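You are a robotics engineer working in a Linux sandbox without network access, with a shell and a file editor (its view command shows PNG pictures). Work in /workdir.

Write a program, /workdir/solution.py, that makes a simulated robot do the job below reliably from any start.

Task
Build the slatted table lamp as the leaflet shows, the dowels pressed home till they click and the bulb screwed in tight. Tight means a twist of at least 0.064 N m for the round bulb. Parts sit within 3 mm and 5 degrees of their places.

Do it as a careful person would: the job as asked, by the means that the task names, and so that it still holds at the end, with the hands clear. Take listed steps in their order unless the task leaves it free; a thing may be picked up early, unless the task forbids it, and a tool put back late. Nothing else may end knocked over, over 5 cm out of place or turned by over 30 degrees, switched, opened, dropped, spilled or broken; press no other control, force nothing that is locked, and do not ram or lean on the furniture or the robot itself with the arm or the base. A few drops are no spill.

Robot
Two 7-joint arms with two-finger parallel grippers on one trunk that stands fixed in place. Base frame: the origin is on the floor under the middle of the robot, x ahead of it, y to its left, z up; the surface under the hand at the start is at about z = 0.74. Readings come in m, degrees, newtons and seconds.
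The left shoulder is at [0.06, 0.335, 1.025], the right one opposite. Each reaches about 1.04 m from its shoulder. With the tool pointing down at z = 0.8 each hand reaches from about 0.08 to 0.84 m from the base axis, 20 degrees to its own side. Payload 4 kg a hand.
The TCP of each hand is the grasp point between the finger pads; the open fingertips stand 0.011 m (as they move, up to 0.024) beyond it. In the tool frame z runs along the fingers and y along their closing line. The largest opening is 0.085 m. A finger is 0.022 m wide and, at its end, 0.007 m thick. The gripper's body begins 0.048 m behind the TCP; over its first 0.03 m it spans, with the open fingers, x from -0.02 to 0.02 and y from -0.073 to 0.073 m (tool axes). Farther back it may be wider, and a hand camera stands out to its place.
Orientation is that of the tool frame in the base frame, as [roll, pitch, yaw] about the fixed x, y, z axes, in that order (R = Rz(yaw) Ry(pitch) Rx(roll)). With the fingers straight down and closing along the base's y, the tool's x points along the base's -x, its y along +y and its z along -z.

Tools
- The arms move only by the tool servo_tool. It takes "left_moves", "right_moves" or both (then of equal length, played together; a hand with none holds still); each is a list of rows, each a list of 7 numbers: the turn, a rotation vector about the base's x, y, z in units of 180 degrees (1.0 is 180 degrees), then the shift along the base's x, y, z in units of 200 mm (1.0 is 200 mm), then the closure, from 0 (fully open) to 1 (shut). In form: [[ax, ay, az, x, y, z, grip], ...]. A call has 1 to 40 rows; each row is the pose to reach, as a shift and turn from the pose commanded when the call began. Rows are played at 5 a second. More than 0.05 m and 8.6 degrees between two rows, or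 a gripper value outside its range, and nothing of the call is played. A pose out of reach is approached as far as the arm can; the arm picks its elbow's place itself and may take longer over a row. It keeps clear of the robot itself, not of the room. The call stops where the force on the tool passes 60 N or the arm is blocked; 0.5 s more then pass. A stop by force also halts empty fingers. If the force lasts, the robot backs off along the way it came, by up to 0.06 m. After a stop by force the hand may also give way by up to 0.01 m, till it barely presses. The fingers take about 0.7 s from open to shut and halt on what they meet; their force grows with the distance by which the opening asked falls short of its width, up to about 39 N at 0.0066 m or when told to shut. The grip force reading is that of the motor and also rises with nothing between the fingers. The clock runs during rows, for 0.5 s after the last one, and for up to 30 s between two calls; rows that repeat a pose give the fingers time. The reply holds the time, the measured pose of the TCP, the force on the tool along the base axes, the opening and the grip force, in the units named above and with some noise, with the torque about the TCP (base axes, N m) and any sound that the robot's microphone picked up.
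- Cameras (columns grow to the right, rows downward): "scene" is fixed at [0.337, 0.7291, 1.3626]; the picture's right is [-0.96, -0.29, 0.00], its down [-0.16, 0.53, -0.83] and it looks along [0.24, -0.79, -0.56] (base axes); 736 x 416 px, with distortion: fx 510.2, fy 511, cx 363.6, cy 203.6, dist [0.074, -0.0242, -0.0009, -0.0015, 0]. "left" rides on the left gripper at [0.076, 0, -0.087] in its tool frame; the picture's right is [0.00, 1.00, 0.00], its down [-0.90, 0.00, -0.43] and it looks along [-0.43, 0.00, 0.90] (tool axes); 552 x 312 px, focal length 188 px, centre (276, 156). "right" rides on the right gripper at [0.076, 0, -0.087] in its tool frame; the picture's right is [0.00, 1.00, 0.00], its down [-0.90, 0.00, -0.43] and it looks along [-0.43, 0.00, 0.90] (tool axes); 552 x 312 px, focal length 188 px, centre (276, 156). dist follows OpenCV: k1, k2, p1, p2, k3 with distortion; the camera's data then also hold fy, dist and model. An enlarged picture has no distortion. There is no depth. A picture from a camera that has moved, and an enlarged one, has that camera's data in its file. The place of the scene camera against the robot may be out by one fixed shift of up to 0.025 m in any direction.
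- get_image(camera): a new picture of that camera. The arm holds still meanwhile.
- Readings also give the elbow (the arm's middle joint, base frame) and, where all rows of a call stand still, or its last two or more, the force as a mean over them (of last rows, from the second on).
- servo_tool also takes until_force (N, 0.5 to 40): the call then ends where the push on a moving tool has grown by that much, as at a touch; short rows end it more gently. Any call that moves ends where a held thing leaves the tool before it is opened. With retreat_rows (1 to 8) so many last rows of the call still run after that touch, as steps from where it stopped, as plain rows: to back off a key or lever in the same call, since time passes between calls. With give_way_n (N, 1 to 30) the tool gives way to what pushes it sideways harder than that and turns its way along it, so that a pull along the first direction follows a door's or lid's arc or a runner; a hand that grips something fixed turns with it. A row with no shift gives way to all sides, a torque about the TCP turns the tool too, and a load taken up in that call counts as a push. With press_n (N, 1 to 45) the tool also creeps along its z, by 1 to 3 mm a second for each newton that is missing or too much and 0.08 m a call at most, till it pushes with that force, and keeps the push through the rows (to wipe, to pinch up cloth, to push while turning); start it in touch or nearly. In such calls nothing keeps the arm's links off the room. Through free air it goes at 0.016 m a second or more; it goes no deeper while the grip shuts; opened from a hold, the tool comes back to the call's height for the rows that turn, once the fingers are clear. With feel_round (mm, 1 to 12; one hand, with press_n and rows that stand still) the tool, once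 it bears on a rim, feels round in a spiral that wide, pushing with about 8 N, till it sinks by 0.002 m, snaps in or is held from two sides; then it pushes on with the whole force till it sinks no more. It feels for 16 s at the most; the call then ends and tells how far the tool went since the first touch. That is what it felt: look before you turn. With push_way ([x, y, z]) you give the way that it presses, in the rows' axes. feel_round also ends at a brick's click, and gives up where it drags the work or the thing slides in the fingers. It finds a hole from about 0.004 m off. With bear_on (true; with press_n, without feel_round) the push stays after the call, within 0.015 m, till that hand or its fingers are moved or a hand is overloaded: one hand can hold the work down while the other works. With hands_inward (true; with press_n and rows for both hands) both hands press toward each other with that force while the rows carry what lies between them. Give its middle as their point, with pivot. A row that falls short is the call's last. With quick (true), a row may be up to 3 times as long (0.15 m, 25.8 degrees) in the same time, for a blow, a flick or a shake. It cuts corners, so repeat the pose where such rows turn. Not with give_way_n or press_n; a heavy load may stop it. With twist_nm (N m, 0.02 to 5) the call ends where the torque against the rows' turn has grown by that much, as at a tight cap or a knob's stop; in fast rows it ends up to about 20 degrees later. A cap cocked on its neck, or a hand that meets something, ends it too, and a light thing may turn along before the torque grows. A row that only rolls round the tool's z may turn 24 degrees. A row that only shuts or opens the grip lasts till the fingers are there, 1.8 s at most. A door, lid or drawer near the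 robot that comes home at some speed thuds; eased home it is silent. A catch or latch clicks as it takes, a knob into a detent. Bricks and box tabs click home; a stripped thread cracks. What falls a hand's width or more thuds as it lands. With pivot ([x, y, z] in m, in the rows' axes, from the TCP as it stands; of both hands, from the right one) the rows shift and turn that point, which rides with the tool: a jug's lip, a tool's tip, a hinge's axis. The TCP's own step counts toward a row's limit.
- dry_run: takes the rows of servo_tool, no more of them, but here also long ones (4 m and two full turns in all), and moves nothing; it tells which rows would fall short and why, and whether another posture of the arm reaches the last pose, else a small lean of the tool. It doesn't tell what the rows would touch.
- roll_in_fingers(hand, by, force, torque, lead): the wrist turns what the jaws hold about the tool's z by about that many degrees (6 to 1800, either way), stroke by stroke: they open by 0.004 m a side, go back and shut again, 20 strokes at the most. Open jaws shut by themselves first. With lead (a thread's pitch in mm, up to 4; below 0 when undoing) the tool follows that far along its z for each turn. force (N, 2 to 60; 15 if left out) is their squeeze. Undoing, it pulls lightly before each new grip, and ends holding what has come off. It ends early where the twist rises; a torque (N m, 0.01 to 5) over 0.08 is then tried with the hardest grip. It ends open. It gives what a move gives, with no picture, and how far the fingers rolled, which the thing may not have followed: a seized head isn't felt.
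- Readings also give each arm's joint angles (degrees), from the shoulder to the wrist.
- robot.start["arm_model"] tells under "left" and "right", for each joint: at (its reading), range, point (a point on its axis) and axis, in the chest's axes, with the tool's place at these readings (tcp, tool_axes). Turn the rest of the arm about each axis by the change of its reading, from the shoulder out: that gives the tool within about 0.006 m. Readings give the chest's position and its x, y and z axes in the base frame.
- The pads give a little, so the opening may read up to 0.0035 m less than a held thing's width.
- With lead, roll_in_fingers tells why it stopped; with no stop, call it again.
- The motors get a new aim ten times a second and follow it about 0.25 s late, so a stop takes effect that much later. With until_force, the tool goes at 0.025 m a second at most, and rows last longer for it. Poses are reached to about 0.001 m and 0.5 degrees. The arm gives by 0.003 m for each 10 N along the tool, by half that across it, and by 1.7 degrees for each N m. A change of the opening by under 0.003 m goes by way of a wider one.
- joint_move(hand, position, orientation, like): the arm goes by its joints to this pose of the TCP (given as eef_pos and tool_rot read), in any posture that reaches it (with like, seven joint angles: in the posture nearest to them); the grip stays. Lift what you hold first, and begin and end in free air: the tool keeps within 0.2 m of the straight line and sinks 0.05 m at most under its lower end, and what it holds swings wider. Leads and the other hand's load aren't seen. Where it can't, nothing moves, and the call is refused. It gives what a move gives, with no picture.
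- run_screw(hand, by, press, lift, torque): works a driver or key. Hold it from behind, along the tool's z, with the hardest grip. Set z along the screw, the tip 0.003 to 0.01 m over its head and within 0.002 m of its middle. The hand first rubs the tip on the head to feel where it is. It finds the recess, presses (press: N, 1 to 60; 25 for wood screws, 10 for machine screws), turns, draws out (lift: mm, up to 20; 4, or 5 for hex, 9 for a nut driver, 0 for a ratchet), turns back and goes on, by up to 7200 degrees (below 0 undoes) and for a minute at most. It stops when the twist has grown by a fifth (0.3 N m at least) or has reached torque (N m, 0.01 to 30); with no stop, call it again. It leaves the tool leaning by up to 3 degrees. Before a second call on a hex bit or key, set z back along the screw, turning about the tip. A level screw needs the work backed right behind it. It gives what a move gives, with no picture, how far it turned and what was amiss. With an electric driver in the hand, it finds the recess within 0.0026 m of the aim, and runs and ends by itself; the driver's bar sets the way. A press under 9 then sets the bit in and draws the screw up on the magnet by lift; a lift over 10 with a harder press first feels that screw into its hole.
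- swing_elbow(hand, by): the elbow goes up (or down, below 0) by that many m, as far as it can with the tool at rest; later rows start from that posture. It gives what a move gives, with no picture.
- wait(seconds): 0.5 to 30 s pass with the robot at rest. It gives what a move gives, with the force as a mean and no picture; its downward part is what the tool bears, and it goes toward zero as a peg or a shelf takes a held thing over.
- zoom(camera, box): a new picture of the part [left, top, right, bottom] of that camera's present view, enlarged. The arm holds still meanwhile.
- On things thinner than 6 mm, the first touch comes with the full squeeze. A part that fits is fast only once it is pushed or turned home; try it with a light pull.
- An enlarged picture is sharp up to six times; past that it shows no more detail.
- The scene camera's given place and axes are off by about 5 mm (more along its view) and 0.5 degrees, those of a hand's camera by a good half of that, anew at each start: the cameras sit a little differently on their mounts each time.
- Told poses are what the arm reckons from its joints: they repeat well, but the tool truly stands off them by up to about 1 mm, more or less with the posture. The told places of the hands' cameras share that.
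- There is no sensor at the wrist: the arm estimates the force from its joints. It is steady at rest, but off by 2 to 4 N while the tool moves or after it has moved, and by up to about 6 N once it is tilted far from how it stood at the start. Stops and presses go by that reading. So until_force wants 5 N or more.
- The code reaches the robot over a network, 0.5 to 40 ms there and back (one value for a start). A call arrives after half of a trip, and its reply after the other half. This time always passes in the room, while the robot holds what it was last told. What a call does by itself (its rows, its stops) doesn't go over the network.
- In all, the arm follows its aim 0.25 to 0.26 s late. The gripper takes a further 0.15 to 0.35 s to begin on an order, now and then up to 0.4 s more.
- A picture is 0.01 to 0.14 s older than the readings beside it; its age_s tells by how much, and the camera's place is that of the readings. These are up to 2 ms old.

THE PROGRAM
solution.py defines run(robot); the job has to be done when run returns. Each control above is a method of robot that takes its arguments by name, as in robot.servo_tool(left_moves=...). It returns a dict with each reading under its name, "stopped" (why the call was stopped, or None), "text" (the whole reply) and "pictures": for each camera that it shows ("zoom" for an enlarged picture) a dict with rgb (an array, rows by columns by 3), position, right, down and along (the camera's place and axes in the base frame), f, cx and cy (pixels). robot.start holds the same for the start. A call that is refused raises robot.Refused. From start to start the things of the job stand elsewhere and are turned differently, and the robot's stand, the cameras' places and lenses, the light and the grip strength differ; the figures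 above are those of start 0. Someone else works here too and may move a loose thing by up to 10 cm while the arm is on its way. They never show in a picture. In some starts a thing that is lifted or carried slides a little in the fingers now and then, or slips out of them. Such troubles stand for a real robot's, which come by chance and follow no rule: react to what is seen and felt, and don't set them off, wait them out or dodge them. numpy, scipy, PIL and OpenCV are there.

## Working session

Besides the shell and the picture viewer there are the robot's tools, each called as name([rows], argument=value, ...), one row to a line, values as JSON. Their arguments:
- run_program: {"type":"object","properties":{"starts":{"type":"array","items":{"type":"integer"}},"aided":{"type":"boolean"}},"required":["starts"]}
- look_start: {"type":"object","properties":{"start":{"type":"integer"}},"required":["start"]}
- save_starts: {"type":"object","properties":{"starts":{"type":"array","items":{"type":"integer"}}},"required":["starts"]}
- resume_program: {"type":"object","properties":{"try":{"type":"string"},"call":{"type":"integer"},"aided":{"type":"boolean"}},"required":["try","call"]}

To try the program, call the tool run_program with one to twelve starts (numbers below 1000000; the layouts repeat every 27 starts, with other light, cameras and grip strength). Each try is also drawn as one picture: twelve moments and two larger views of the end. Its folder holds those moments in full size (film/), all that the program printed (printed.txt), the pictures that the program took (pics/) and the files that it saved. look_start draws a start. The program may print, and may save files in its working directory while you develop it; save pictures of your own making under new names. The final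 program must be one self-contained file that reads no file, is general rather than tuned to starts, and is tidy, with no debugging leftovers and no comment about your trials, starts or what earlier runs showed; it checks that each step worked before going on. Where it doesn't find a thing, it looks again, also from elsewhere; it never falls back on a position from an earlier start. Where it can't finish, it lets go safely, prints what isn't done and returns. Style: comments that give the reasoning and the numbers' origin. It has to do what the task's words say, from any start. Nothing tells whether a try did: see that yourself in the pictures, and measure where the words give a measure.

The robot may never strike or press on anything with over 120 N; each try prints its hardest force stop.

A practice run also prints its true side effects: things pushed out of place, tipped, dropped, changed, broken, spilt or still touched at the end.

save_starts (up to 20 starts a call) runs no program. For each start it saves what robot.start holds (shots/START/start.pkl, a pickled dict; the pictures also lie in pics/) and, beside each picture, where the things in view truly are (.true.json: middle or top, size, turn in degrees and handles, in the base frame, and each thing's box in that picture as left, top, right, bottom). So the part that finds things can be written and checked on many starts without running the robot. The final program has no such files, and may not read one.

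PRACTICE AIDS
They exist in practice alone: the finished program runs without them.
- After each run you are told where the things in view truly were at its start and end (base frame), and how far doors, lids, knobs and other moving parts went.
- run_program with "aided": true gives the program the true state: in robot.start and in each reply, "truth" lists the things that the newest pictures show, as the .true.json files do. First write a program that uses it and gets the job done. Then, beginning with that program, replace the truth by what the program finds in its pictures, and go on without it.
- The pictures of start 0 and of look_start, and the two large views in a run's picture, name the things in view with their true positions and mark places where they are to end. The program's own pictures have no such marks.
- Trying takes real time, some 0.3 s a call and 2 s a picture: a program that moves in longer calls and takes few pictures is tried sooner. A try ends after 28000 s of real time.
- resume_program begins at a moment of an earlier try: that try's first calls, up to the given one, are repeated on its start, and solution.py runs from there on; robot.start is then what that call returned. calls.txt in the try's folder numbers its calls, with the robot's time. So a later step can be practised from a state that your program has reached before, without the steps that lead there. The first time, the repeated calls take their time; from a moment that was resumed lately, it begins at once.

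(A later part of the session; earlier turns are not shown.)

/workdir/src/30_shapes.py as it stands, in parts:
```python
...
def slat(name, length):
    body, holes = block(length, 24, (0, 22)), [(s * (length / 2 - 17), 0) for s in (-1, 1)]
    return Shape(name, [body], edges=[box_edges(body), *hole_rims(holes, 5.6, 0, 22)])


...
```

run_program(starts=[5,3,12,13,54,55,56,58,60,61,62,64], aided=true)

```text
start 5: the program ran to its end; ended at 179 s after 84 calls; force stops 0; side effects: none; picture: runs/012_start5/film.png
truly, at the start (base frame, m): lamp base middle [0.648, -0.108, 0.768], turned 48.0 degrees; tube shade middle [0.43, 0.046, 0.792], turned -66.0 degrees; long slat middle [0.692, 0.106, 0.751], turned -55.0 degrees; long slat middle [0.531, 0.271, 0.751], turned -97.0 degrees; short slat middle [0.444, -0.135, 0.751], turned -110.0 degrees; short slat middle [0.504, -0.275, 0.751], turned 91.0 degrees; long slat middle [0.333, 0.165, 0.751], turned -109.0 degrees; long slat middle [0.831, 0.309, 0.751], turned 107.0 degrees; short slat middle [0.423, -0.463, 0.751], turned 101.0 degrees; short slat middle [0.601, -0.407, 0.751], turned 85.0 degrees; lamp frame middle [0.765, -0.45, 0.749], turned 175.0 degrees; beech dowel middle [0.77, 0.28, 0.811], turned 180.0 degrees; beech dowel middle [0.77, 0.24, 0.811], turned 180.0 degrees; beech dowel middle [0.77, 0.2, 0.811], turned 180.0 degrees; beech dowel middle [0.77, 0.16, 0.811], turned 180.0 degrees; round bulb middle [0.604, 0.246, 0.776], turned 14.0 degrees
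truly, at the end (base frame, m): lamp base middle [0.648, -0.108, 0.768], turned 48.0 degrees; tube shade middle [0.43, 0.046, 0.792], turned -66.0 degrees; long slat middle [0.692, 0.106, 0.751], turned -55.0 degrees; long slat middle [0.531, 0.271, 0.751], turned -97.0 degrees; short slat middle [0.444, -0.135, 0.751], turned -110.0 degrees; short slat middle [0.504, -0.275, 0.751], turned 91.0 degrees; long slat middle [0.333, 0.165, 0.751], turned -109.0 degrees; long slat middle [0.831, 0.309, 0.751], turned 107.0 degrees; short slat middle [0.423, -0.463, 0.751], turned 101.0 degrees; short slat middle [0.601, -0.407, 0.751], turned 85.0 degrees; lamp frame middle [0.765, -0.45, 0.749], turned 175.0 degrees; beech dowel middle [0.77, 0.28, 0.811], turned 180.0 degrees; beech dowel middle [0.77, 0.24, 0.811], turned 180.0 degrees; beech dowel middle [0.77, 0.2, 0.811], turned 180.0 degrees; beech dowel middle [0.77, 0.16, 0.811], turned 180.0 degrees; round bulb middle [0.604, 0.246, 0.776], turned 14.0 degrees
Trying again: the left arm fell short of a pose.
Trying again: the left arm fell short of a pose.
Trying again: the left arm fell short of a pose.
Trying again: the left arm fell short of a pose.
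Trying again: the left arm fell short of a pose.
Trying again: the left arm fell short of a pose.
Trying again: the left arm fell short of a pose.
Trying again: the left arm fell short of a pose.
Trying again: the left arm fell short of a pose.
Trying again: the left arm fell short of a pose.
Stopped, because a step kept failing. Not fitted: dowel, dowel, dowel, dowel, bulb, tube shade, long slat, long slat, short slat, short slat, long slat, long slat, short slat, short slat, frame.
calls 84 pics 20 t 179 real 175 cpu 1

start 3: the program ran to its end; ended at 684 s after 320 calls; force stops 0; side effects: none; picture: runs/012_start3/film.png
truly, at the start (base frame, m): lamp base middle [0.6, 0.05, 0.768], turned -90.0 degrees; tube shade middle [0.398, 0.027, 0.792], turned 18.0 degrees; long slat middle [0.395, 0.167, 0.751], turned 79.0 degrees; long slat middle [0.491, 0.363, 0.751], turned 22.0 degrees; short slat middle [0.744, 0.093, 0.751], turned -160.0 degrees; short slat middle [0.48, -0.142, 0.751], turned 167.0 degrees; long slat middle [0.608, 0.261, 0.751], turned -86.0 degrees; long slat middle [0.708, 0.335, 0.751], turned 92.0 degrees; short slat middle [0.526, -0.246, 0.751], turned -7.0 degrees; short slat middle [0.647, -0.381, 0.751], turned -91.0 degrees; lamp frame middle [0.7, -0.135, 0.749], turned 1.0 degrees; beech dowel middle [0.77, 0.43, 0.811], turned 180.0 degrees; beech dowel middle [0.77, 0.39, 0.811], turned 180.0 degrees; beech dowel middle [0.77, 0.35, 0.811], turned 180.0 degrees; beech dowel middle [0.77, 0.31, 0.811], turned 180.0 degrees; round bulb middle [0.478, 0.047, 0.776], turned -121.0 degrees
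truly, at the end (base frame, m): lamp base middle [0.54, 0.022, 0.768], turned -121.0 degrees; tube shade middle [0.54, 0.022, 0.818], turned 17.0 degrees; long slat middle [0.5, 0.045, 0.777], turned 59.0 degrees; long slat middle [0.491, 0.363, 0.751], turned 22.0 degrees; short slat middle [0.744, 0.093, 0.751], turned -160.0 degrees; short slat middle [0.48, -0.142, 0.751], turned 167.0 degrees; long slat middle [0.579, -0.002, 0.806], turned -121.0 degrees; long slat middle [0.708, 0.335, 0.751], turned 92.0 degrees; short slat middle [0.526, -0.246, 0.751], turned -7.0 degrees; short slat middle [0.647, -0.381, 0.751], turned -91.0 degrees; lamp frame middle [0.7, -0.135, 0.749], turned 1.0 degrees; beech dowel middle [0.545, -0.058, 0.815], turned 120.0 degrees; beech dowel middle [0.467, -0.012, 0.815], turned 133.0 degrees; beech dowel middle [0.612, 0.055, 0.815], turned 143.0 degrees; beech dowel middle [0.534, 0.101, 0.815], turned 150.0 degrees; round bulb middle [0.54, 0.022, 0.811], turned 32.0 degrees
Stopped, because a step kept failing. Not fitted: long slat, short slat, short slat, long slat, long slat, short slat, short slat, frame.
calls 320 pics 95 t 684 real 836 cpu 30

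start 12: the program ran to its end; ended at 926 s after 453 calls; force stops 0; side effects: none; picture: runs/012_start12/film.png
truly, at the start (base frame, m): lamp base middle [0.598, 0.06, 0.768], turned 5.0 degrees; tube shade middle [0.417, 0.1, 0.792], turned 100.0 degrees; long slat middle [0.521, 0.282, 0.751], turned -87.0 degrees; long slat middle [0.611, 0.275, 0.751], turned 116.0 degrees; short slat middle [0.466, -0.155, 0.751], turned 30.0 degrees; short slat middle [0.608, -0.172, 0.751], turned 166.0 degrees; long slat middle [0.41, 0.224, 0.751], turned 52.0 degrees; long slat middle [0.709, 0.313, 0.751], turned -77.0 degrees; short slat middle [0.44, -0.321, 0.751], turned 39.0 degrees; short slat middle [0.585, -0.346, 0.751], turned -142.0 degrees; lamp frame middle [0.784, -0.383, 0.749], turned 18.0 degrees; beech dowel middle [0.77, 0.33, 0.811], turned 180.0 degrees; beech dowel middle [0.77, 0.29, 0.811], turned 180.0 degrees; beech dowel middle [0.77, 0.25, 0.811], turned 180.0 degrees; beech dowel middle [0.77, 0.21, 0.811], turned 180.0 degrees; round bulb middle [0.768, 0.064, 0.776], turned -19.0 degrees
truly, at the end (base frame, m): lamp base middle [0.561, 0.02, 0.768], turned 0.0 degrees; tube shade middle [0.56, 0.021, 0.818], turned 115.0 degrees; long slat middle [0.561, -0.025, 0.821], turned 0.0 degrees; long slat middle [0.561, 0.066, 0.777], turned 180.0 degrees; short slat middle [0.627, 0.02, 0.799], turned 90.0 degrees; short slat middle [0.495, 0.021, 0.799], turned -90.0 degrees; long slat middle [0.561, -0.026, 0.777], turned 0.0 degrees; long slat middle [0.561, 0.067, 0.821], turned 180.0 degrees; short slat middle [0.495, 0.021, 0.843], turned 90.0 degrees; short slat middle [0.626, 0.021, 0.843], turned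 -90.0 degrees; lamp frame middle [0.56, 0.022, 0.863], turned 0.0 degrees; beech dowel middle [0.627, 0.067, 0.815], turned 150.0 degrees; beech dowel middle [0.626, -0.025, 0.815], turned 150.0 degrees; beech dowel middle [0.495, 0.067, 0.815], turned 149.0 degrees; beech dowel middle [0.495, -0.025, 0.815], turned 135.0 degrees; round bulb middle [0.561, 0.02, 0.811], turned 150.0 degrees
The lamp is built.
calls 453 pics 117 t 926 real 1480 cpu 32

start 13: the program ran to its end; ended at 1030 s after 503 calls; force stops 0; side effects: none; picture: runs/012_start13/film.png
truly, at the start (base frame, m): lamp base middle [0.448, -0.051, 0.768], turned -13.0 degrees; tube shade middle [0.616, 0.108, 0.792], turned -36.0 degrees; long slat middle [0.645, 0.252, 0.751], turned -85.0 degrees; long slat middle [0.482, 0.376, 0.751], turned 154.0 degrees; short slat middle [0.5, -0.241, 0.751], turned 52.0 degrees; short slat middle [0.753, -0.383, 0.751], turned 106.0 degrees; long slat middle [0.463, 0.201, 0.751], turned 108.0 degrees; long slat middle [0.708, -0.012, 0.751], turned -105.0 degrees; short slat middle [0.629, -0.38, 0.751], turned -2.0 degrees; short slat middle [0.622, -0.12, 0.751], turned 104.0 degrees; lamp frame middle [0.737, -0.21, 0.749], turned 84.0 degrees; beech dowel middle [0.77, 0.33, 0.811], turned -180.0 degrees; beech dowel middle [0.77, 0.29, 0.811], turned -180.0 degrees; beech dowel middle [0.77, 0.25, 0.811], turned -180.0 degrees; beech dowel middle [0.77, 0.21, 0.811], turned -180.0 degrees; round bulb middle [0.616, 0.39, 0.776], turned 122.0 degrees
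truly, at the end (base frame, m): lamp base middle [0.448, -0.051, 0.768], turned -13.0 degrees; tube shade middle [0.448, -0.051, 0.818], turned -49.0 degrees; long slat middle [0.438, -0.095, 0.821], turned -13.0 degrees; long slat middle [0.459, -0.006, 0.821], turned 167.0 degrees; short slat middle [0.512, -0.066, 0.799], turned 77.0 degrees; short slat middle [0.512, -0.066, 0.843], turned 77.0 degrees; long slat middle [0.437, -0.096, 0.777], turned 167.0 degrees; long slat middle [0.459, -0.006, 0.777], turned -13.0 degrees; short slat middle [0.385, -0.036, 0.843], turned 77.0 degrees; short slat middle [0.384, -0.036, 0.799], turned 77.0 degrees; lamp frame middle [0.448, -0.051, 0.863], turned 167.0 degrees; beech dowel middle [0.523, -0.022, 0.815], turned 137.0 degrees; beech dowel middle [0.501, -0.111, 0.815], turned 136.0 degrees; beech dowel middle [0.395, 0.009, 0.815], turned 136.0 degrees; beech dowel middle [0.373, -0.08, 0.815], turned 107.0 degrees; round bulb middle [0.448, -0.051, 0.811], turned -96.0 degrees
Trying again: the lamp has been moved.
Stopped, because no base was found. Not fitted: frame.
calls 503 pics 144 t 1030 real 1625 cpu 40

start 54: the program ran to its end; ended at 1010 s after 491 calls; force stops 0; side effects: none; picture: runs/012_start54/film.png
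truly, at the start (base frame, m): lamp base middle [0.7, -0.104, 0.768], turned 177.0 degrees; tube shade middle [0.639, 0.061, 0.792], turned 121.0 degrees; long slat middle [0.372, 0.142, 0.751], turned -164.0 degrees; long slat middle [0.561, 0.247, 0.751], turned -60.0 degrees; short slat middle [0.348, -0.256, 0.751], turned 94.0 degrees; short slat middle [0.549, -0.208, 0.751], turned -91.0 degrees; long slat middle [0.405, -0.027, 0.751], turned -40.0 degrees; long slat middle [0.683, 0.197, 0.751], turned 103.0 degrees; short slat middle [0.474, -0.238, 0.751], turned 114.0 degrees; short slat middle [0.42, -0.38, 0.751], turned 166.0 degrees; lamp frame middle [0.721, -0.312, 0.749], turned 91.0 degrees; beech dowel middle [0.77, 0.33, 0.811], turned -180.0 degrees; beech dowel middle [0.77, 0.29, 0.811], turned -180.0 degrees; beech dowel middle [0.77, 0.25, 0.811], turned -180.0 degrees; beech dowel middle [0.77, 0.21, 0.811], turned -180.0 degrees; round bulb middle [0.731, 0.05, 0.776], turned -82.0 degrees
truly, at the end (base frame, m): lamp base middle [0.48, 0.0, 0.768], turned 180.0 degrees; tube shade middle [0.479, 0.0, 0.818], turned 105.0 degrees; long slat middle [0.479, -0.046, 0.777], turned 180.0 degrees; long slat middle [0.48, 0.046, 0.777], turned 0.0 degrees; short slat middle [0.414, 0.0, 0.843], turned 90.0 degrees; short slat middle [0.413, 0.001, 0.799], turned -90.0 degrees; long slat middle [0.48, 0.046, 0.821], turned 0.0 degrees; long slat middle [0.479, -0.046, 0.821], turned 180.0 degrees; short slat middle [0.545, 0.0, 0.799], turned 90.0 degrees; short slat middle [0.545, 0.0, 0.843], turned -90.0 degrees; lamp frame middle [0.479, 0.0, 0.863], turned 180.0 degrees; beech dowel middle [0.546, 0.046, 0.815], turned 149.0 degrees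; beech dowel middle [0.545, -0.046, 0.815], turned 134.0 degrees; beech dowel middle [0.414, 0.046, 0.815], turned 135.0 degrees; beech dowel middle [0.413, -0.046, 0.815], turned 135.0 degrees; round bulb middle [0.48, 0.0, 0.811], turned 72.0 degrees
The lamp is built.
calls 491 pics 130 t 1010 real 1650 cpu 30

start 55: the program ran to its end; ended at 1737 s after 974 calls; force stops 0; side effects: none; picture: runs/012_start55/film.png
truly, at the start (base frame, m): lamp base middle [0.573, -0.072, 0.768], turned -6.0 degrees; tube shade middle [0.766, -0.157, 0.792], turned -164.0 degrees; long slat middle [0.577, 0.037, 0.751], turned -3.0 degrees; long slat middle [0.585, 0.177, 0.751], turned -93.0 degrees; short slat middle [0.362, -0.222, 0.751], turned 93.0 degrees; short slat middle [0.515, -0.355, 0.751], turned -30.0 degrees; long slat middle [0.67, 0.179, 0.751], turned -90.0 degrees; long slat middle [0.332, 0.118, 0.751], turned -123.0 degrees; short slat middle [0.537, -0.534, 0.751], turned 28.0 degrees; short slat middle [0.498, -0.204, 0.751], turned -6.0 degrees; lamp frame middle [0.733, -0.451, 0.749], turned -97.0 degrees; beech dowel middle [0.77, 0.23, 0.811], turned -180.0 degrees; beech dowel middle [0.77, 0.19, 0.811], turned -180.0 degrees; beech dowel middle [0.77, 0.15, 0.811], turned -180.0 degrees; beech dowel middle [0.77, 0.11, 0.811], turned -180.0 degrees; round bulb middle [0.741, 0.284, 0.776], turned 172.0 degrees
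truly, at the end (base frame, m): lamp base middle [0.5, -0.019, 0.768], turned 0.0 degrees; long slat middle [0.461, 0.32, 0.751], turned 0.0 degrees; long slat middle [0.587, 0.177, 0.751], turned -92.0 degrees; short slat middle [0.362, -0.222, 0.751], turned 93.0 degrees; short slat middle [0.515, -0.355, 0.751], turned -30.0 degrees; long slat middle [0.501, 0.027, 0.777], turned 0.0 degrees; long slat middle [0.501, -0.065, 0.777], turned 180.0 degrees; short slat middle [0.537, -0.534, 0.751], turned 28.0 degrees; short slat middle [0.435, -0.019, 0.799], turned 90.0 degrees; lamp frame middle [0.733, -0.451, 0.749], turned -97.0 degrees; beech dowel middle [0.567, 0.026, 0.815], turned 150.0 degrees; regulator bonnet middle [0.63, 0.435, 0.777], turned 180.0 degrees; regulator knob middle [0.63, 0.35, 0.752], turned -180.0 degrees; pressure gauge middle [0.725, 0.545, 0.774], turned -180.0 degrees; quick coupler middle [0.725, 0.475, 0.778], turned -180.0 degrees; quick coupler middle [0.725, 0.415, 0.778], turned 180.0 degrees
Trying again: the long slat slipped out of the fingers.
Trying again: the short slat does not enter.
Trying again: the short slat does not enter.
Trying again: the short slat does not enter.
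Trying again: the short slat does not enter.
Trying again: the short slat does not enter.
Trying again: the short slat does not enter.
Trying again: the short slat does not enter.
Trying again: the short slat does not enter.
Trying again: the short slat does not enter.
Trying again: the short slat does not enter.
Stopped, because a step kept failing. Not fitted: short slat, long slat, long slat, short slat, short slat, frame.
calls 974 pics 225 t 1737 real 2460 cpu 61

start 56: the program ran to its end; ended at 911 s after 440 calls; force stops 0; side effects: none; picture: runs/012_start56/film.png
truly, at the start (base frame, m): lamp base middle [0.45, 0.009, 0.768], turned 79.0 degrees; tube shade middle [0.556, 0.2, 0.792], turned 75.0 degrees; long slat middle [0.405, 0.378, 0.751], turned 98.0 degrees; long slat middle [0.532, 0.37, 0.751], turned -105.0 degrees; short slat middle [0.555, -0.161, 0.751], turned -5.0 degrees; short slat middle [0.626, -0.008, 0.751], turned 2.0 degrees; long slat middle [0.618, 0.298, 0.751], turned -91.0 degrees; long slat middle [0.687, 0.362, 0.751], turned -83.0 degrees; short slat middle [0.397, -0.186, 0.751], turned 67.0 degrees; short slat middle [0.726, -0.363, 0.751], turned -80.0 degrees; lamp frame middle [0.742, -0.159, 0.749], turned -97.0 degrees; beech dowel middle [0.77, 0.43, 0.811], turned 180.0 degrees; beech dowel middle [0.77, 0.39, 0.811], turned 180.0 degrees; beech dowel middle [0.77, 0.35, 0.811], turned 180.0 degrees; beech dowel middle [0.77, 0.31, 0.811], turned 180.0 degrees; round bulb middle [0.68, 0.062, 0.776], turned 29.0 degrees
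truly, at the end (base frame, m): lamp base middle [0.45, 0.009, 0.768], turned 79.0 degrees; tube shade middle [0.45, 0.009, 0.818], turned 49.0 degrees; long slat middle [0.496, 0.0, 0.821], turned 79.0 degrees; long slat middle [0.405, 0.018, 0.777], turned -101.0 degrees; short slat middle [0.438, -0.056, 0.799], turned -11.0 degrees; short slat middle [0.438, -0.055, 0.843], turned -11.0 degrees; long slat middle [0.495, 0.0, 0.777], turned -101.0 degrees; long slat middle [0.405, 0.018, 0.821], turned -101.0 degrees; short slat middle [0.463, 0.074, 0.799], turned -11.0 degrees; short slat middle [0.464, 0.074, 0.843], turned 169.0 degrees; lamp frame middle [0.451, 0.01, 0.863], turned -101.0 degrees; beech dowel middle [0.418, 0.083, 0.815], turned 124.0 degrees; beech dowel middle [0.508, 0.065, 0.815], turned 124.0 degrees; beech dowel middle [0.393, -0.047, 0.815], turned 109.0 degrees; beech dowel middle [0.483, -0.064, 0.815], turned 138.0 degrees; round bulb middle [0.45, 0.009, 0.811], turned -158.0 degrees
The lamp is built.
calls 440 pics 114 t 911 real 1431 cpu 33

start 58: the program ran to its end; ended at 1070 s after 527 calls; force stops 0; side effects: none; picture: runs/012_start58/film.png
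truly, at the start (base frame, m): lamp base middle [0.621, -0.061, 0.768], turned -79.0 degrees; tube shade middle [0.431, -0.074, 0.792], turned -152.0 degrees; long slat middle [0.654, 0.103, 0.751], turned -2.0 degrees; long slat middle [0.412, 0.092, 0.751], turned 66.0 degrees; short slat middle [0.791, 0.021, 0.751], turned -96.0 degrees; short slat middle [0.768, -0.156, 0.751], turned 54.0 degrees; long slat middle [0.633, 0.22, 0.751], turned 98.0 degrees; long slat middle [0.695, 0.301, 0.751], turned -87.0 degrees; short slat middle [0.334, -0.221, 0.751], turned -118.0 degrees; short slat middle [0.552, -0.32, 0.751], turned 80.0 degrees; lamp frame middle [0.818, -0.387, 0.749], turned 162.0 degrees; beech dowel middle [0.77, 0.33, 0.811], turned 180.0 degrees; beech dowel middle [0.77, 0.29, 0.811], turned 180.0 degrees; beech dowel middle [0.77, 0.25, 0.811], turned 180.0 degrees; beech dowel middle [0.77, 0.21, 0.811], turned 180.0 degrees; round bulb middle [0.512, 0.28, 0.776], turned 44.0 degrees
truly, at the end (base frame, m): lamp base middle [0.561, -0.02, 0.768], turned -75.0 degrees; tube shade middle [0.561, -0.02, 0.818], turned -169.0 degrees; long slat middle [0.606, -0.008, 0.821], turned -75.0 degrees; long slat middle [0.516, -0.032, 0.777], turned 105.0 degrees; short slat middle [0.544, 0.044, 0.799], turned 14.0 degrees; short slat middle [0.578, -0.084, 0.799], turned 14.0 degrees; long slat middle [0.605, -0.009, 0.777], turned 105.0 degrees; long slat middle [0.517, -0.031, 0.821], turned -75.0 degrees; short slat middle [0.578, -0.083, 0.843], turned -166.0 degrees; short slat middle [0.545, 0.044, 0.843], turned 15.0 degrees; lamp frame middle [0.561, -0.02, 0.863], turned 104.0 degrees; beech dowel middle [0.622, -0.072, 0.815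], turned 149.0 degrees; beech dowel middle [0.533, -0.095, 0.815], turned 135.0 degrees; beech dowel middle [0.589, 0.055, 0.815], turned 149.0 degrees; beech dowel middle [0.5, 0.032, 0.815], turned 134.0 degrees; round bulb middle [0.561, -0.02, 0.811], turned -161.0 degrees
Trying again: the fingers missed the short slat.
Trying again: something has been moved.
The lamp is built.
calls 527 pics 129 t 1070 real 1830 cpu 30

start 60: the program ran to its end; ended at 1468 s after 710 calls; force stops 0; side effects: none; picture: runs/012_start60/film.png
truly, at the start (base frame, m): lamp base middle [0.6, -0.1, 0.768], turned -90.0 degrees; tube shade middle [0.734, -0.09, 0.792], turned 124.0 degrees; long slat middle [0.476, 0.195, 0.751], turned -60.0 degrees; long slat middle [0.695, 0.099, 0.751], turned 88.0 degrees; short slat middle [0.401, -0.181, 0.751], turned 154.0 degrees; short slat middle [0.695, -0.345, 0.751], turned -7.0 degrees; long slat middle [0.422, -0.044, 0.751], turned -74.0 degrees; long slat middle [0.66, 0.281, 0.751], turned -103.0 degrees; short slat middle [0.415, -0.307, 0.751], turned -108.0 degrees; short slat middle [0.605, -0.526, 0.751], turned 152.0 degrees; lamp frame middle [0.873, -0.419, 0.749], turned -52.0 degrees; beech dowel middle [0.77, 0.28, 0.811], turned 180.0 degrees; beech dowel middle [0.77, 0.24, 0.811], turned 180.0 degrees; beech dowel middle [0.77, 0.2, 0.811], turned 180.0 degrees; beech dowel middle [0.77, 0.16, 0.811], turned 180.0 degrees; round bulb middle [0.594, 0.079, 0.776], turned -141.0 degrees
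truly, at the end (base frame, m): lamp base middle [0.481, -0.02, 0.768], turned -90.0 degrees; tube shade middle [0.481, -0.02, 0.818], turned 155.0 degrees; long slat middle [0.527, -0.019, 0.777], turned -90.0 degrees; long slat middle [0.435, -0.02, 0.777], turned 90.0 degrees; short slat middle [0.482, -0.086, 0.799], turned -180.0 degrees; short slat middle [0.482, -0.084, 0.843], turned 0.0 degrees; long slat middle [0.436, -0.02, 0.821], turned -90.0 degrees; long slat middle [0.528, -0.019, 0.821], turned -90.0 degrees; short slat middle [0.481, 0.046, 0.799], turned -179.0 degrees; short slat middle [0.481, 0.046, 0.843], turned -180.0 degrees; lamp frame middle [0.877, -0.421, 0.749], turned -53.0 degrees; beech dowel middle [0.435, 0.046, 0.815], turned 135.0 degrees; beech dowel middle [0.527, 0.047, 0.815], turned 150.0 degrees; beech dowel middle [0.436, -0.085, 0.815], turned 136.0 degrees; regulator bonnet middle [0.63, 0.485, 0.777], turned 180.0 degrees; regulator knob middle [0.63, 0.4, 0.752], turned 180.0 degrees
Trying again: the frame is not seen in the hand as it was gripped.
Trying again: the frame is not seen in the hand as it was gripped.
Trying again: the frame is not seen in the hand as it was gripped.
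Trying again: the frame is not seen in the hand as it was gripped.
Trying again: the frame is not seen in the hand as it was gripped.
Trying again: the frame is not seen in the hand as it was gripped.
Trying again: the frame is not seen in the hand as it was gripped.
Trying again: the frame is not seen in the hand as it was gripped.
Trying again: the frame is not seen in the hand as it was gripped.
Trying again: the frame is not seen in the hand as it was gripped.
Stopped, because a step kept failing. Not fitted: frame.
calls 710 pics 181 t 1468 real 1922 cpu 34

start 61: the program ran to its end; ended at 180 s after 84 calls; force stops 0; side effects: none; picture: runs/012_start61/film.png
truly, at the start (base frame, m): lamp base middle [0.526, -0.106, 0.768], turned 26.0 degrees; tube shade middle [0.587, 0.06, 0.792], turned 87.0 degrees; long slat middle [0.455, 0.081, 0.751], turned 132.0 degrees; long slat middle [0.559, 0.237, 0.751], turned -85.0 degrees; short slat middle [0.646, -0.309, 0.751], turned -78.0 degrees; short slat middle [0.586, -0.461, 0.751], turned -96.0 degrees; long slat middle [0.665, 0.24, 0.751], turned -88.0 degrees; long slat middle [0.726, -0.043, 0.751], turned -105.0 degrees; short slat middle [0.744, -0.206, 0.751], turned 89.0 degrees; short slat middle [0.436, -0.475, 0.751], turned -153.0 degrees; lamp frame middle [0.765, -0.431, 0.749], turned -90.0 degrees; beech dowel middle [0.77, 0.28, 0.811], turned 180.0 degrees; beech dowel middle [0.77, 0.24, 0.811], turned 180.0 degrees; beech dowel middle [0.77, 0.2, 0.811], turned 180.0 degrees; beech dowel middle [0.77, 0.16, 0.811], turned 180.0 degrees; round bulb middle [0.692, 0.091, 0.776], turned -68.0 degrees
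truly, at the end (base frame, m): lamp base middle [0.526, -0.106, 0.768], turned 26.0 degrees; tube shade middle [0.587, 0.06, 0.792], turned 87.0 degrees; long slat middle [0.455, 0.081, 0.751], turned 132.0 degrees; long slat middle [0.559, 0.237, 0.751], turned -85.0 degrees; short slat middle [0.646, -0.309, 0.751], turned -78.0 degrees; short slat middle [0.586, -0.461, 0.751], turned -96.0 degrees; long slat middle [0.665, 0.24, 0.751], turned -88.0 degrees; long slat middle [0.726, -0.043, 0.751], turned -105.0 degrees; short slat middle [0.744, -0.206, 0.751], turned 89.0 degrees; short slat middle [0.436, -0.475, 0.751], turned -153.0 degrees; lamp frame middle [0.765, -0.431, 0.749], turned -90.0 degrees; beech dowel middle [0.77, 0.28, 0.811], turned 180.0 degrees; beech dowel middle [0.77, 0.24, 0.811], turned 180.0 degrees; beech dowel middle [0.77, 0.2, 0.811], turned 180.0 degrees; beech dowel middle [0.77, 0.16, 0.811], turned 180.0 degrees; round bulb middle [0.692, 0.091, 0.776], turned -68.0 degrees
Trying again: the left arm fell short of a pose.
Trying again: the left arm fell short of a pose.
Trying again: the left arm fell short of a pose.
Trying again: the left arm fell short of a pose.
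Trying again: the left arm fell short of a pose.
Trying again: the left arm fell short of a pose.
Trying again: the left arm fell short of a pose.
Trying again: the left arm fell short of a pose.
Trying again: the left arm fell short of a pose.
Trying again: the left arm fell short of a pose.
Stopped, because a step kept failing. Not fitted: dowel, dowel, dowel, dowel, bulb, tube shade, long slat, long slat, short slat, short slat, long slat, long slat, short slat, short slat, frame.
calls 84 pics 20 t 180 real 170 cpu 1

start 62: the program ran to its end; ended at 515 s after 252 calls; force stops 0; side effects: none; picture: runs/012_start62/film.png
truly, at the start (base frame, m): lamp base middle [0.623, -0.073, 0.768], turned 86.0 degrees; tube shade middle [0.419, 0.016, 0.792], turned -31.0 degrees; long slat middle [0.775, 0.358, 0.751], turned -178.0 degrees; long slat middle [0.62, 0.224, 0.751], turned -87.0 degrees; short slat middle [0.525, -0.239, 0.751], turned 161.0 degrees; short slat middle [0.434, -0.06, 0.751], turned 6.0 degrees; long slat middle [0.446, 0.11, 0.751], turned -172.0 degrees; long slat middle [0.709, 0.204, 0.751], turned -75.0 degrees; short slat middle [0.405, -0.35, 0.751], turned -175.0 degrees; short slat middle [0.552, -0.51, 0.751], turned 64.0 degrees; lamp frame middle [0.783, -0.451, 0.749], turned 10.0 degrees; beech dowel middle [0.77, 0.28, 0.811], turned 180.0 degrees; beech dowel middle [0.77, 0.24, 0.811], turned 180.0 degrees; beech dowel middle [0.77, 0.2, 0.811], turned 180.0 degrees; beech dowel middle [0.77, 0.16, 0.811], turned 180.0 degrees; round bulb middle [0.768, -0.201, 0.776], turned -143.0 degrees
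truly, at the end (base frame, m): lamp base middle [0.56, -0.022, 0.768], turned 105.0 degrees; tube shade middle [0.419, 0.016, 0.792], turned -31.0 degrees; long slat middle [0.775, 0.358, 0.751], turned -178.0 degrees; long slat middle [0.62, 0.224, 0.751], turned -87.0 degrees; short slat middle [0.525, -0.239, 0.751], turned 161.0 degrees; short slat middle [0.38, -0.14, 0.751], turned 30.0 degrees; long slat middle [0.446, 0.11, 0.751], turned -172.0 degrees; long slat middle [0.709, 0.204, 0.751], turned -75.0 degrees; short slat middle [0.405, -0.35, 0.751], turned -175.0 degrees; short slat middle [0.552, -0.51, 0.751], turned 64.0 degrees; lamp frame middle [0.783, -0.451, 0.749], turned 10.0 degrees; beech dowel middle [0.63, 0.211, 0.767], turned -66.0 degrees; beech dowel middle [0.587, 0.053, 0.815], turned 151.0 degrees; beech dowel middle [0.533, -0.097, 0.815], turned 135.0 degrees; beech dowel middle [0.621, -0.073, 0.815], turned 151.0 degrees; round bulb middle [0.768, -0.201, 0.776], turned -143.0 degrees
Trying again: the base slipped out of the fingers.
Trying again: the dowel lies otherwise than planned for.
Trying again: the dowel slipped out of the fingers.
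Stopped, because no dowel was found. Not fitted: dowel, bulb, tube shade, long slat, long slat, short slat, short slat, long slat, long slat, short slat, short slat, frame.
calls 252 pics 82 t 515 real 580 cpu 24

start 64: the program ran to its end; ended at 984 s after 464 calls; force stops 0; side effects: none; picture: runs/012_start64/film.png
truly, at the start (base frame, m): lamp base middle [0.712, 0.026, 0.768], turned 2.0 degrees; tube shade middle [0.47, 0.17, 0.792], turned -98.0 degrees; long slat middle [0.41, 0.32, 0.751], turned -79.0 degrees; long slat middle [0.558, 0.225, 0.751], turned -72.0 degrees; short slat middle [0.505, -0.144, 0.751], turned -82.0 degrees; short slat middle [0.419, 0.04, 0.751], turned -89.0 degrees; long slat middle [0.653, 0.231, 0.751], turned -94.0 degrees; long slat middle [0.72, 0.268, 0.751], turned 88.0 degrees; short slat middle [0.54, -0.395, 0.751], turned -158.0 degrees; short slat middle [0.62, -0.103, 0.751], turned -169.0 degrees; lamp frame middle [0.729, -0.324, 0.749], turned -109.0 degrees; beech dowel middle [0.77, 0.33, 0.811], turned 180.0 degrees; beech dowel middle [0.77, 0.29, 0.811], turned 180.0 degrees; beech dowel middle [0.77, 0.25, 0.811], turned 180.0 degrees; beech dowel middle [0.77, 0.21, 0.811], turned 180.0 degrees; round bulb middle [0.686, -0.184, 0.776], turned 92.0 degrees
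truly, at the end (base frame, m): lamp base middle [0.44, 0.041, 0.768], turned -1.0 degrees; tube shade middle [0.44, 0.041, 0.818], turned -115.0 degrees; long slat middle [0.441, 0.087, 0.777], turned -1.0 degrees; long slat middle [0.439, -0.005, 0.777], turned -2.0 degrees; short slat middle [0.374, 0.043, 0.799], turned -91.0 degrees; short slat middle [0.506, 0.039, 0.799], turned -92.0 degrees; long slat middle [0.439, -0.005, 0.821], turned -1.0 degrees; long slat middle [0.441, 0.087, 0.821], turned -2.0 degrees; short slat middle [0.505, 0.04, 0.843], turned -91.0 degrees; short slat middle [0.375, 0.043, 0.843], turned -91.0 degrees; lamp frame middle [0.44, 0.041, 0.863], turned -1.0 degrees; beech dowel middle [0.507, 0.086, 0.815], turned 149.0 degrees; beech dowel middle [0.505, -0.006, 0.815], turned 133.0 degrees; beech dowel middle [0.375, 0.089, 0.815], turned 133.0 degrees; beech dowel middle [0.373, -0.003, 0.815], turned 133.0 degrees; round bulb middle [0.44, 0.041, 0.811], turned -53.0 degrees
The lamp is built.
calls 464 pics 120 t 984 real 1668 cpu 38
```

```bash
cd /workdir
head -24 runs/012_start5/log.txt | sed -e 's/  */ /g' -e 's/F \[[^]]*\]//' | cut -c1-190; echo; sed -n '1,4p;8,10p' runs/012_start61/log.txt | sed -e 's/  */ /g' -e 's/F \[[^]]*\]//' | cut -c1-150; python3 - <<'E'
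import re,glob,numpy as np
for f in sorted(glob.glob('/workdir/runs/012*/log.txt')):
    o=[]
    for h in 'lr':
        a=np.array([[int(x) for x in m] for m in re.findall(r'\. '+h+r'\d.* j1 (-?\d+) j2 (-?\d+) j7 (-?\d+)',open(f).read())])
        o+=[h,a.min(0),a.max(0)]
    print(f[-15:-8],*o,open(f).read().count('. l0'))
E
```

```text
 0 0.0 > survey
 1 8.6 . l40 [ 400. 519.6 1029.8] [180. -0. 0.]  w85.3 j1 103 j2 -19 j7 14 
 2 17.1 . r40 [ 400. -519.6 1030.4] [180. 0. 0.]  w85.3 j1 -40 j2 13 j7 26 
 3 18.2 . l3 [ 400. 519.7 1029.9] [180. -0. 0.]  w85.3 j1 103 j2 -19 j7 14 
 4 20.8 . l10 [ 418.5 330.3 1023.1] [-180. 0. -0.]  w85.3 j1 126 j2 -14 j7 -12 
 6 23.7 . l12 [ 651.8 330.2 1002.3] [180. -20. -0.]  w85.3 j1 147 j2 -34 j7 -24 
 8 26.9 . l15 [ 652.3 64.1 1003.2] [180. -20. 0.]  w85.3 j1 175 j2 -58 j7 -64 
 8 26.9 off [ 0.6 44.1 0.6] [-0.2 0.1 0.3]
 8 26.9 !! Trouble the left arm fell short of a pose
 8 26.9 > recover
 9 28.2 . l4 [ 645.9 64.5 1022.7] [180. -20. 1.]  w85.3 j1 176 j2 -57 j7 -64 
 10 33.1 . l22 [ 399.9 519.5 1030.2] [-180. -0. -0.]  w85.3 j1 100 j2 -54 j7 -27 
 10 33.1 > survey
 11 34.3 . l3 [ 399.9 519.4 1030.2] [-180. -0. -0.]  w85.3 j1 100 j2 -54 j7 -27 
 12 36.8 . l10 [ 418. 330.1 1023. ] [180. 0. 0.]  w85.3 j1 121 j2 -44 j7 -49 
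 14 39.8 . l12 [ 651.6 329.9 1002.5] [-180. -20. -0.]  w85.3 j1 138 j2 -53 j7 -43 
 16 42.7 . l15 [ 652.8 62.3 1002.9] [180. -20. 0.]  w85.3 j1 175 j2 -59 j7 -64 
 16 42.7 off [ 1.1 42.3 0.3] [-0.2 -0.1 -0.1]
 16 42.7 !! Trouble the left arm fell short of a pose
 16 42.7 > recover
 17 44.1 . l4 [ 645.3 63.2 1022. ] [180. -20. 0.]  w85.3 j1 176 j2 -58 j7 -64 
 18 49.0 . l22 [ 400.5 519.9 1029.6] [180. 0. 0.]  w85.3 j1 100 j2 -54 j7 -26 
 18 49.0 > survey
 19 50.1 . l3 [ 400.5 519.8 1029.5] [180. 0. 0.]  w85.3 j1 100 j2 -54 j7 -26 

 0 0.0 > survey
 1 8.6 . l40 [ 400.1 520.5 1030. ] [180. -0. 0.]  w85.1 j1 102 j2 -20 j7 13 
 2 17.1 . r40 [ 400. -519.9 1029.6] [-180. 0. 0.]  w85.1 j1 -22 j2 12 j7 32 
 3 18.2 . l3 [ 400.1 520.5 1030. ] [180. -0. 0.]  w85.1 j1 102 j2 -20 j7 13 
 8 27.0 off [ 0. 43.1 -0.1] [ 0.1 -0.1 0.5]
 8 27.0 !! Trouble the left arm fell short of a pose
 8 27.0 > recover
start12 l [-30   9 -90] [ 39  71 168] r [-28  12 -90] [ 42  66 127] 2
start13 l [ -72    9 -104] [ 53  72 111] r [-48  11 -86] [ 50  70 113] 1
_start3 l [-26   9 -73] [ 57  58 165] r [-42  12 -94] [ 38  60 112] 2
_start5 l [ 99 -61 -64] [176 -14  14] r [-40  13  26] [-40  13  26] 0
start54 l [-35   9 -92] [ 45  65 115] r [ -41    8 -102] [ 55  65 128] 1
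start55 l [-30   4 -97] [ 45  66 164] r [-46  12 -88] [ 54  61 130] 2
start56 l [-33   9 -87] [ 47  65 112] r [-29  12 -86] [ 50  67 107] 1
start58 l [ -62   12 -101] [ 39  74 170] r [ -41    8 -104] [ 47  70 103] 2
start60 l [-32   9 -88] [ 46  64 120] r [-45  12 -96] [ 84  90 101] 1
start61 l [ 99 -61 -65] [176 -14  13] r [-22  12  32] [-22  12  32] 0
start62 l [-48   9 -91] [ 42  62 122] r [-64  13 -99] [ 24  59 100] 0
start64 l [ -54   11 -102] [ 32  67 104] r [-39  12 -95] [ 64  62 123] 0
```

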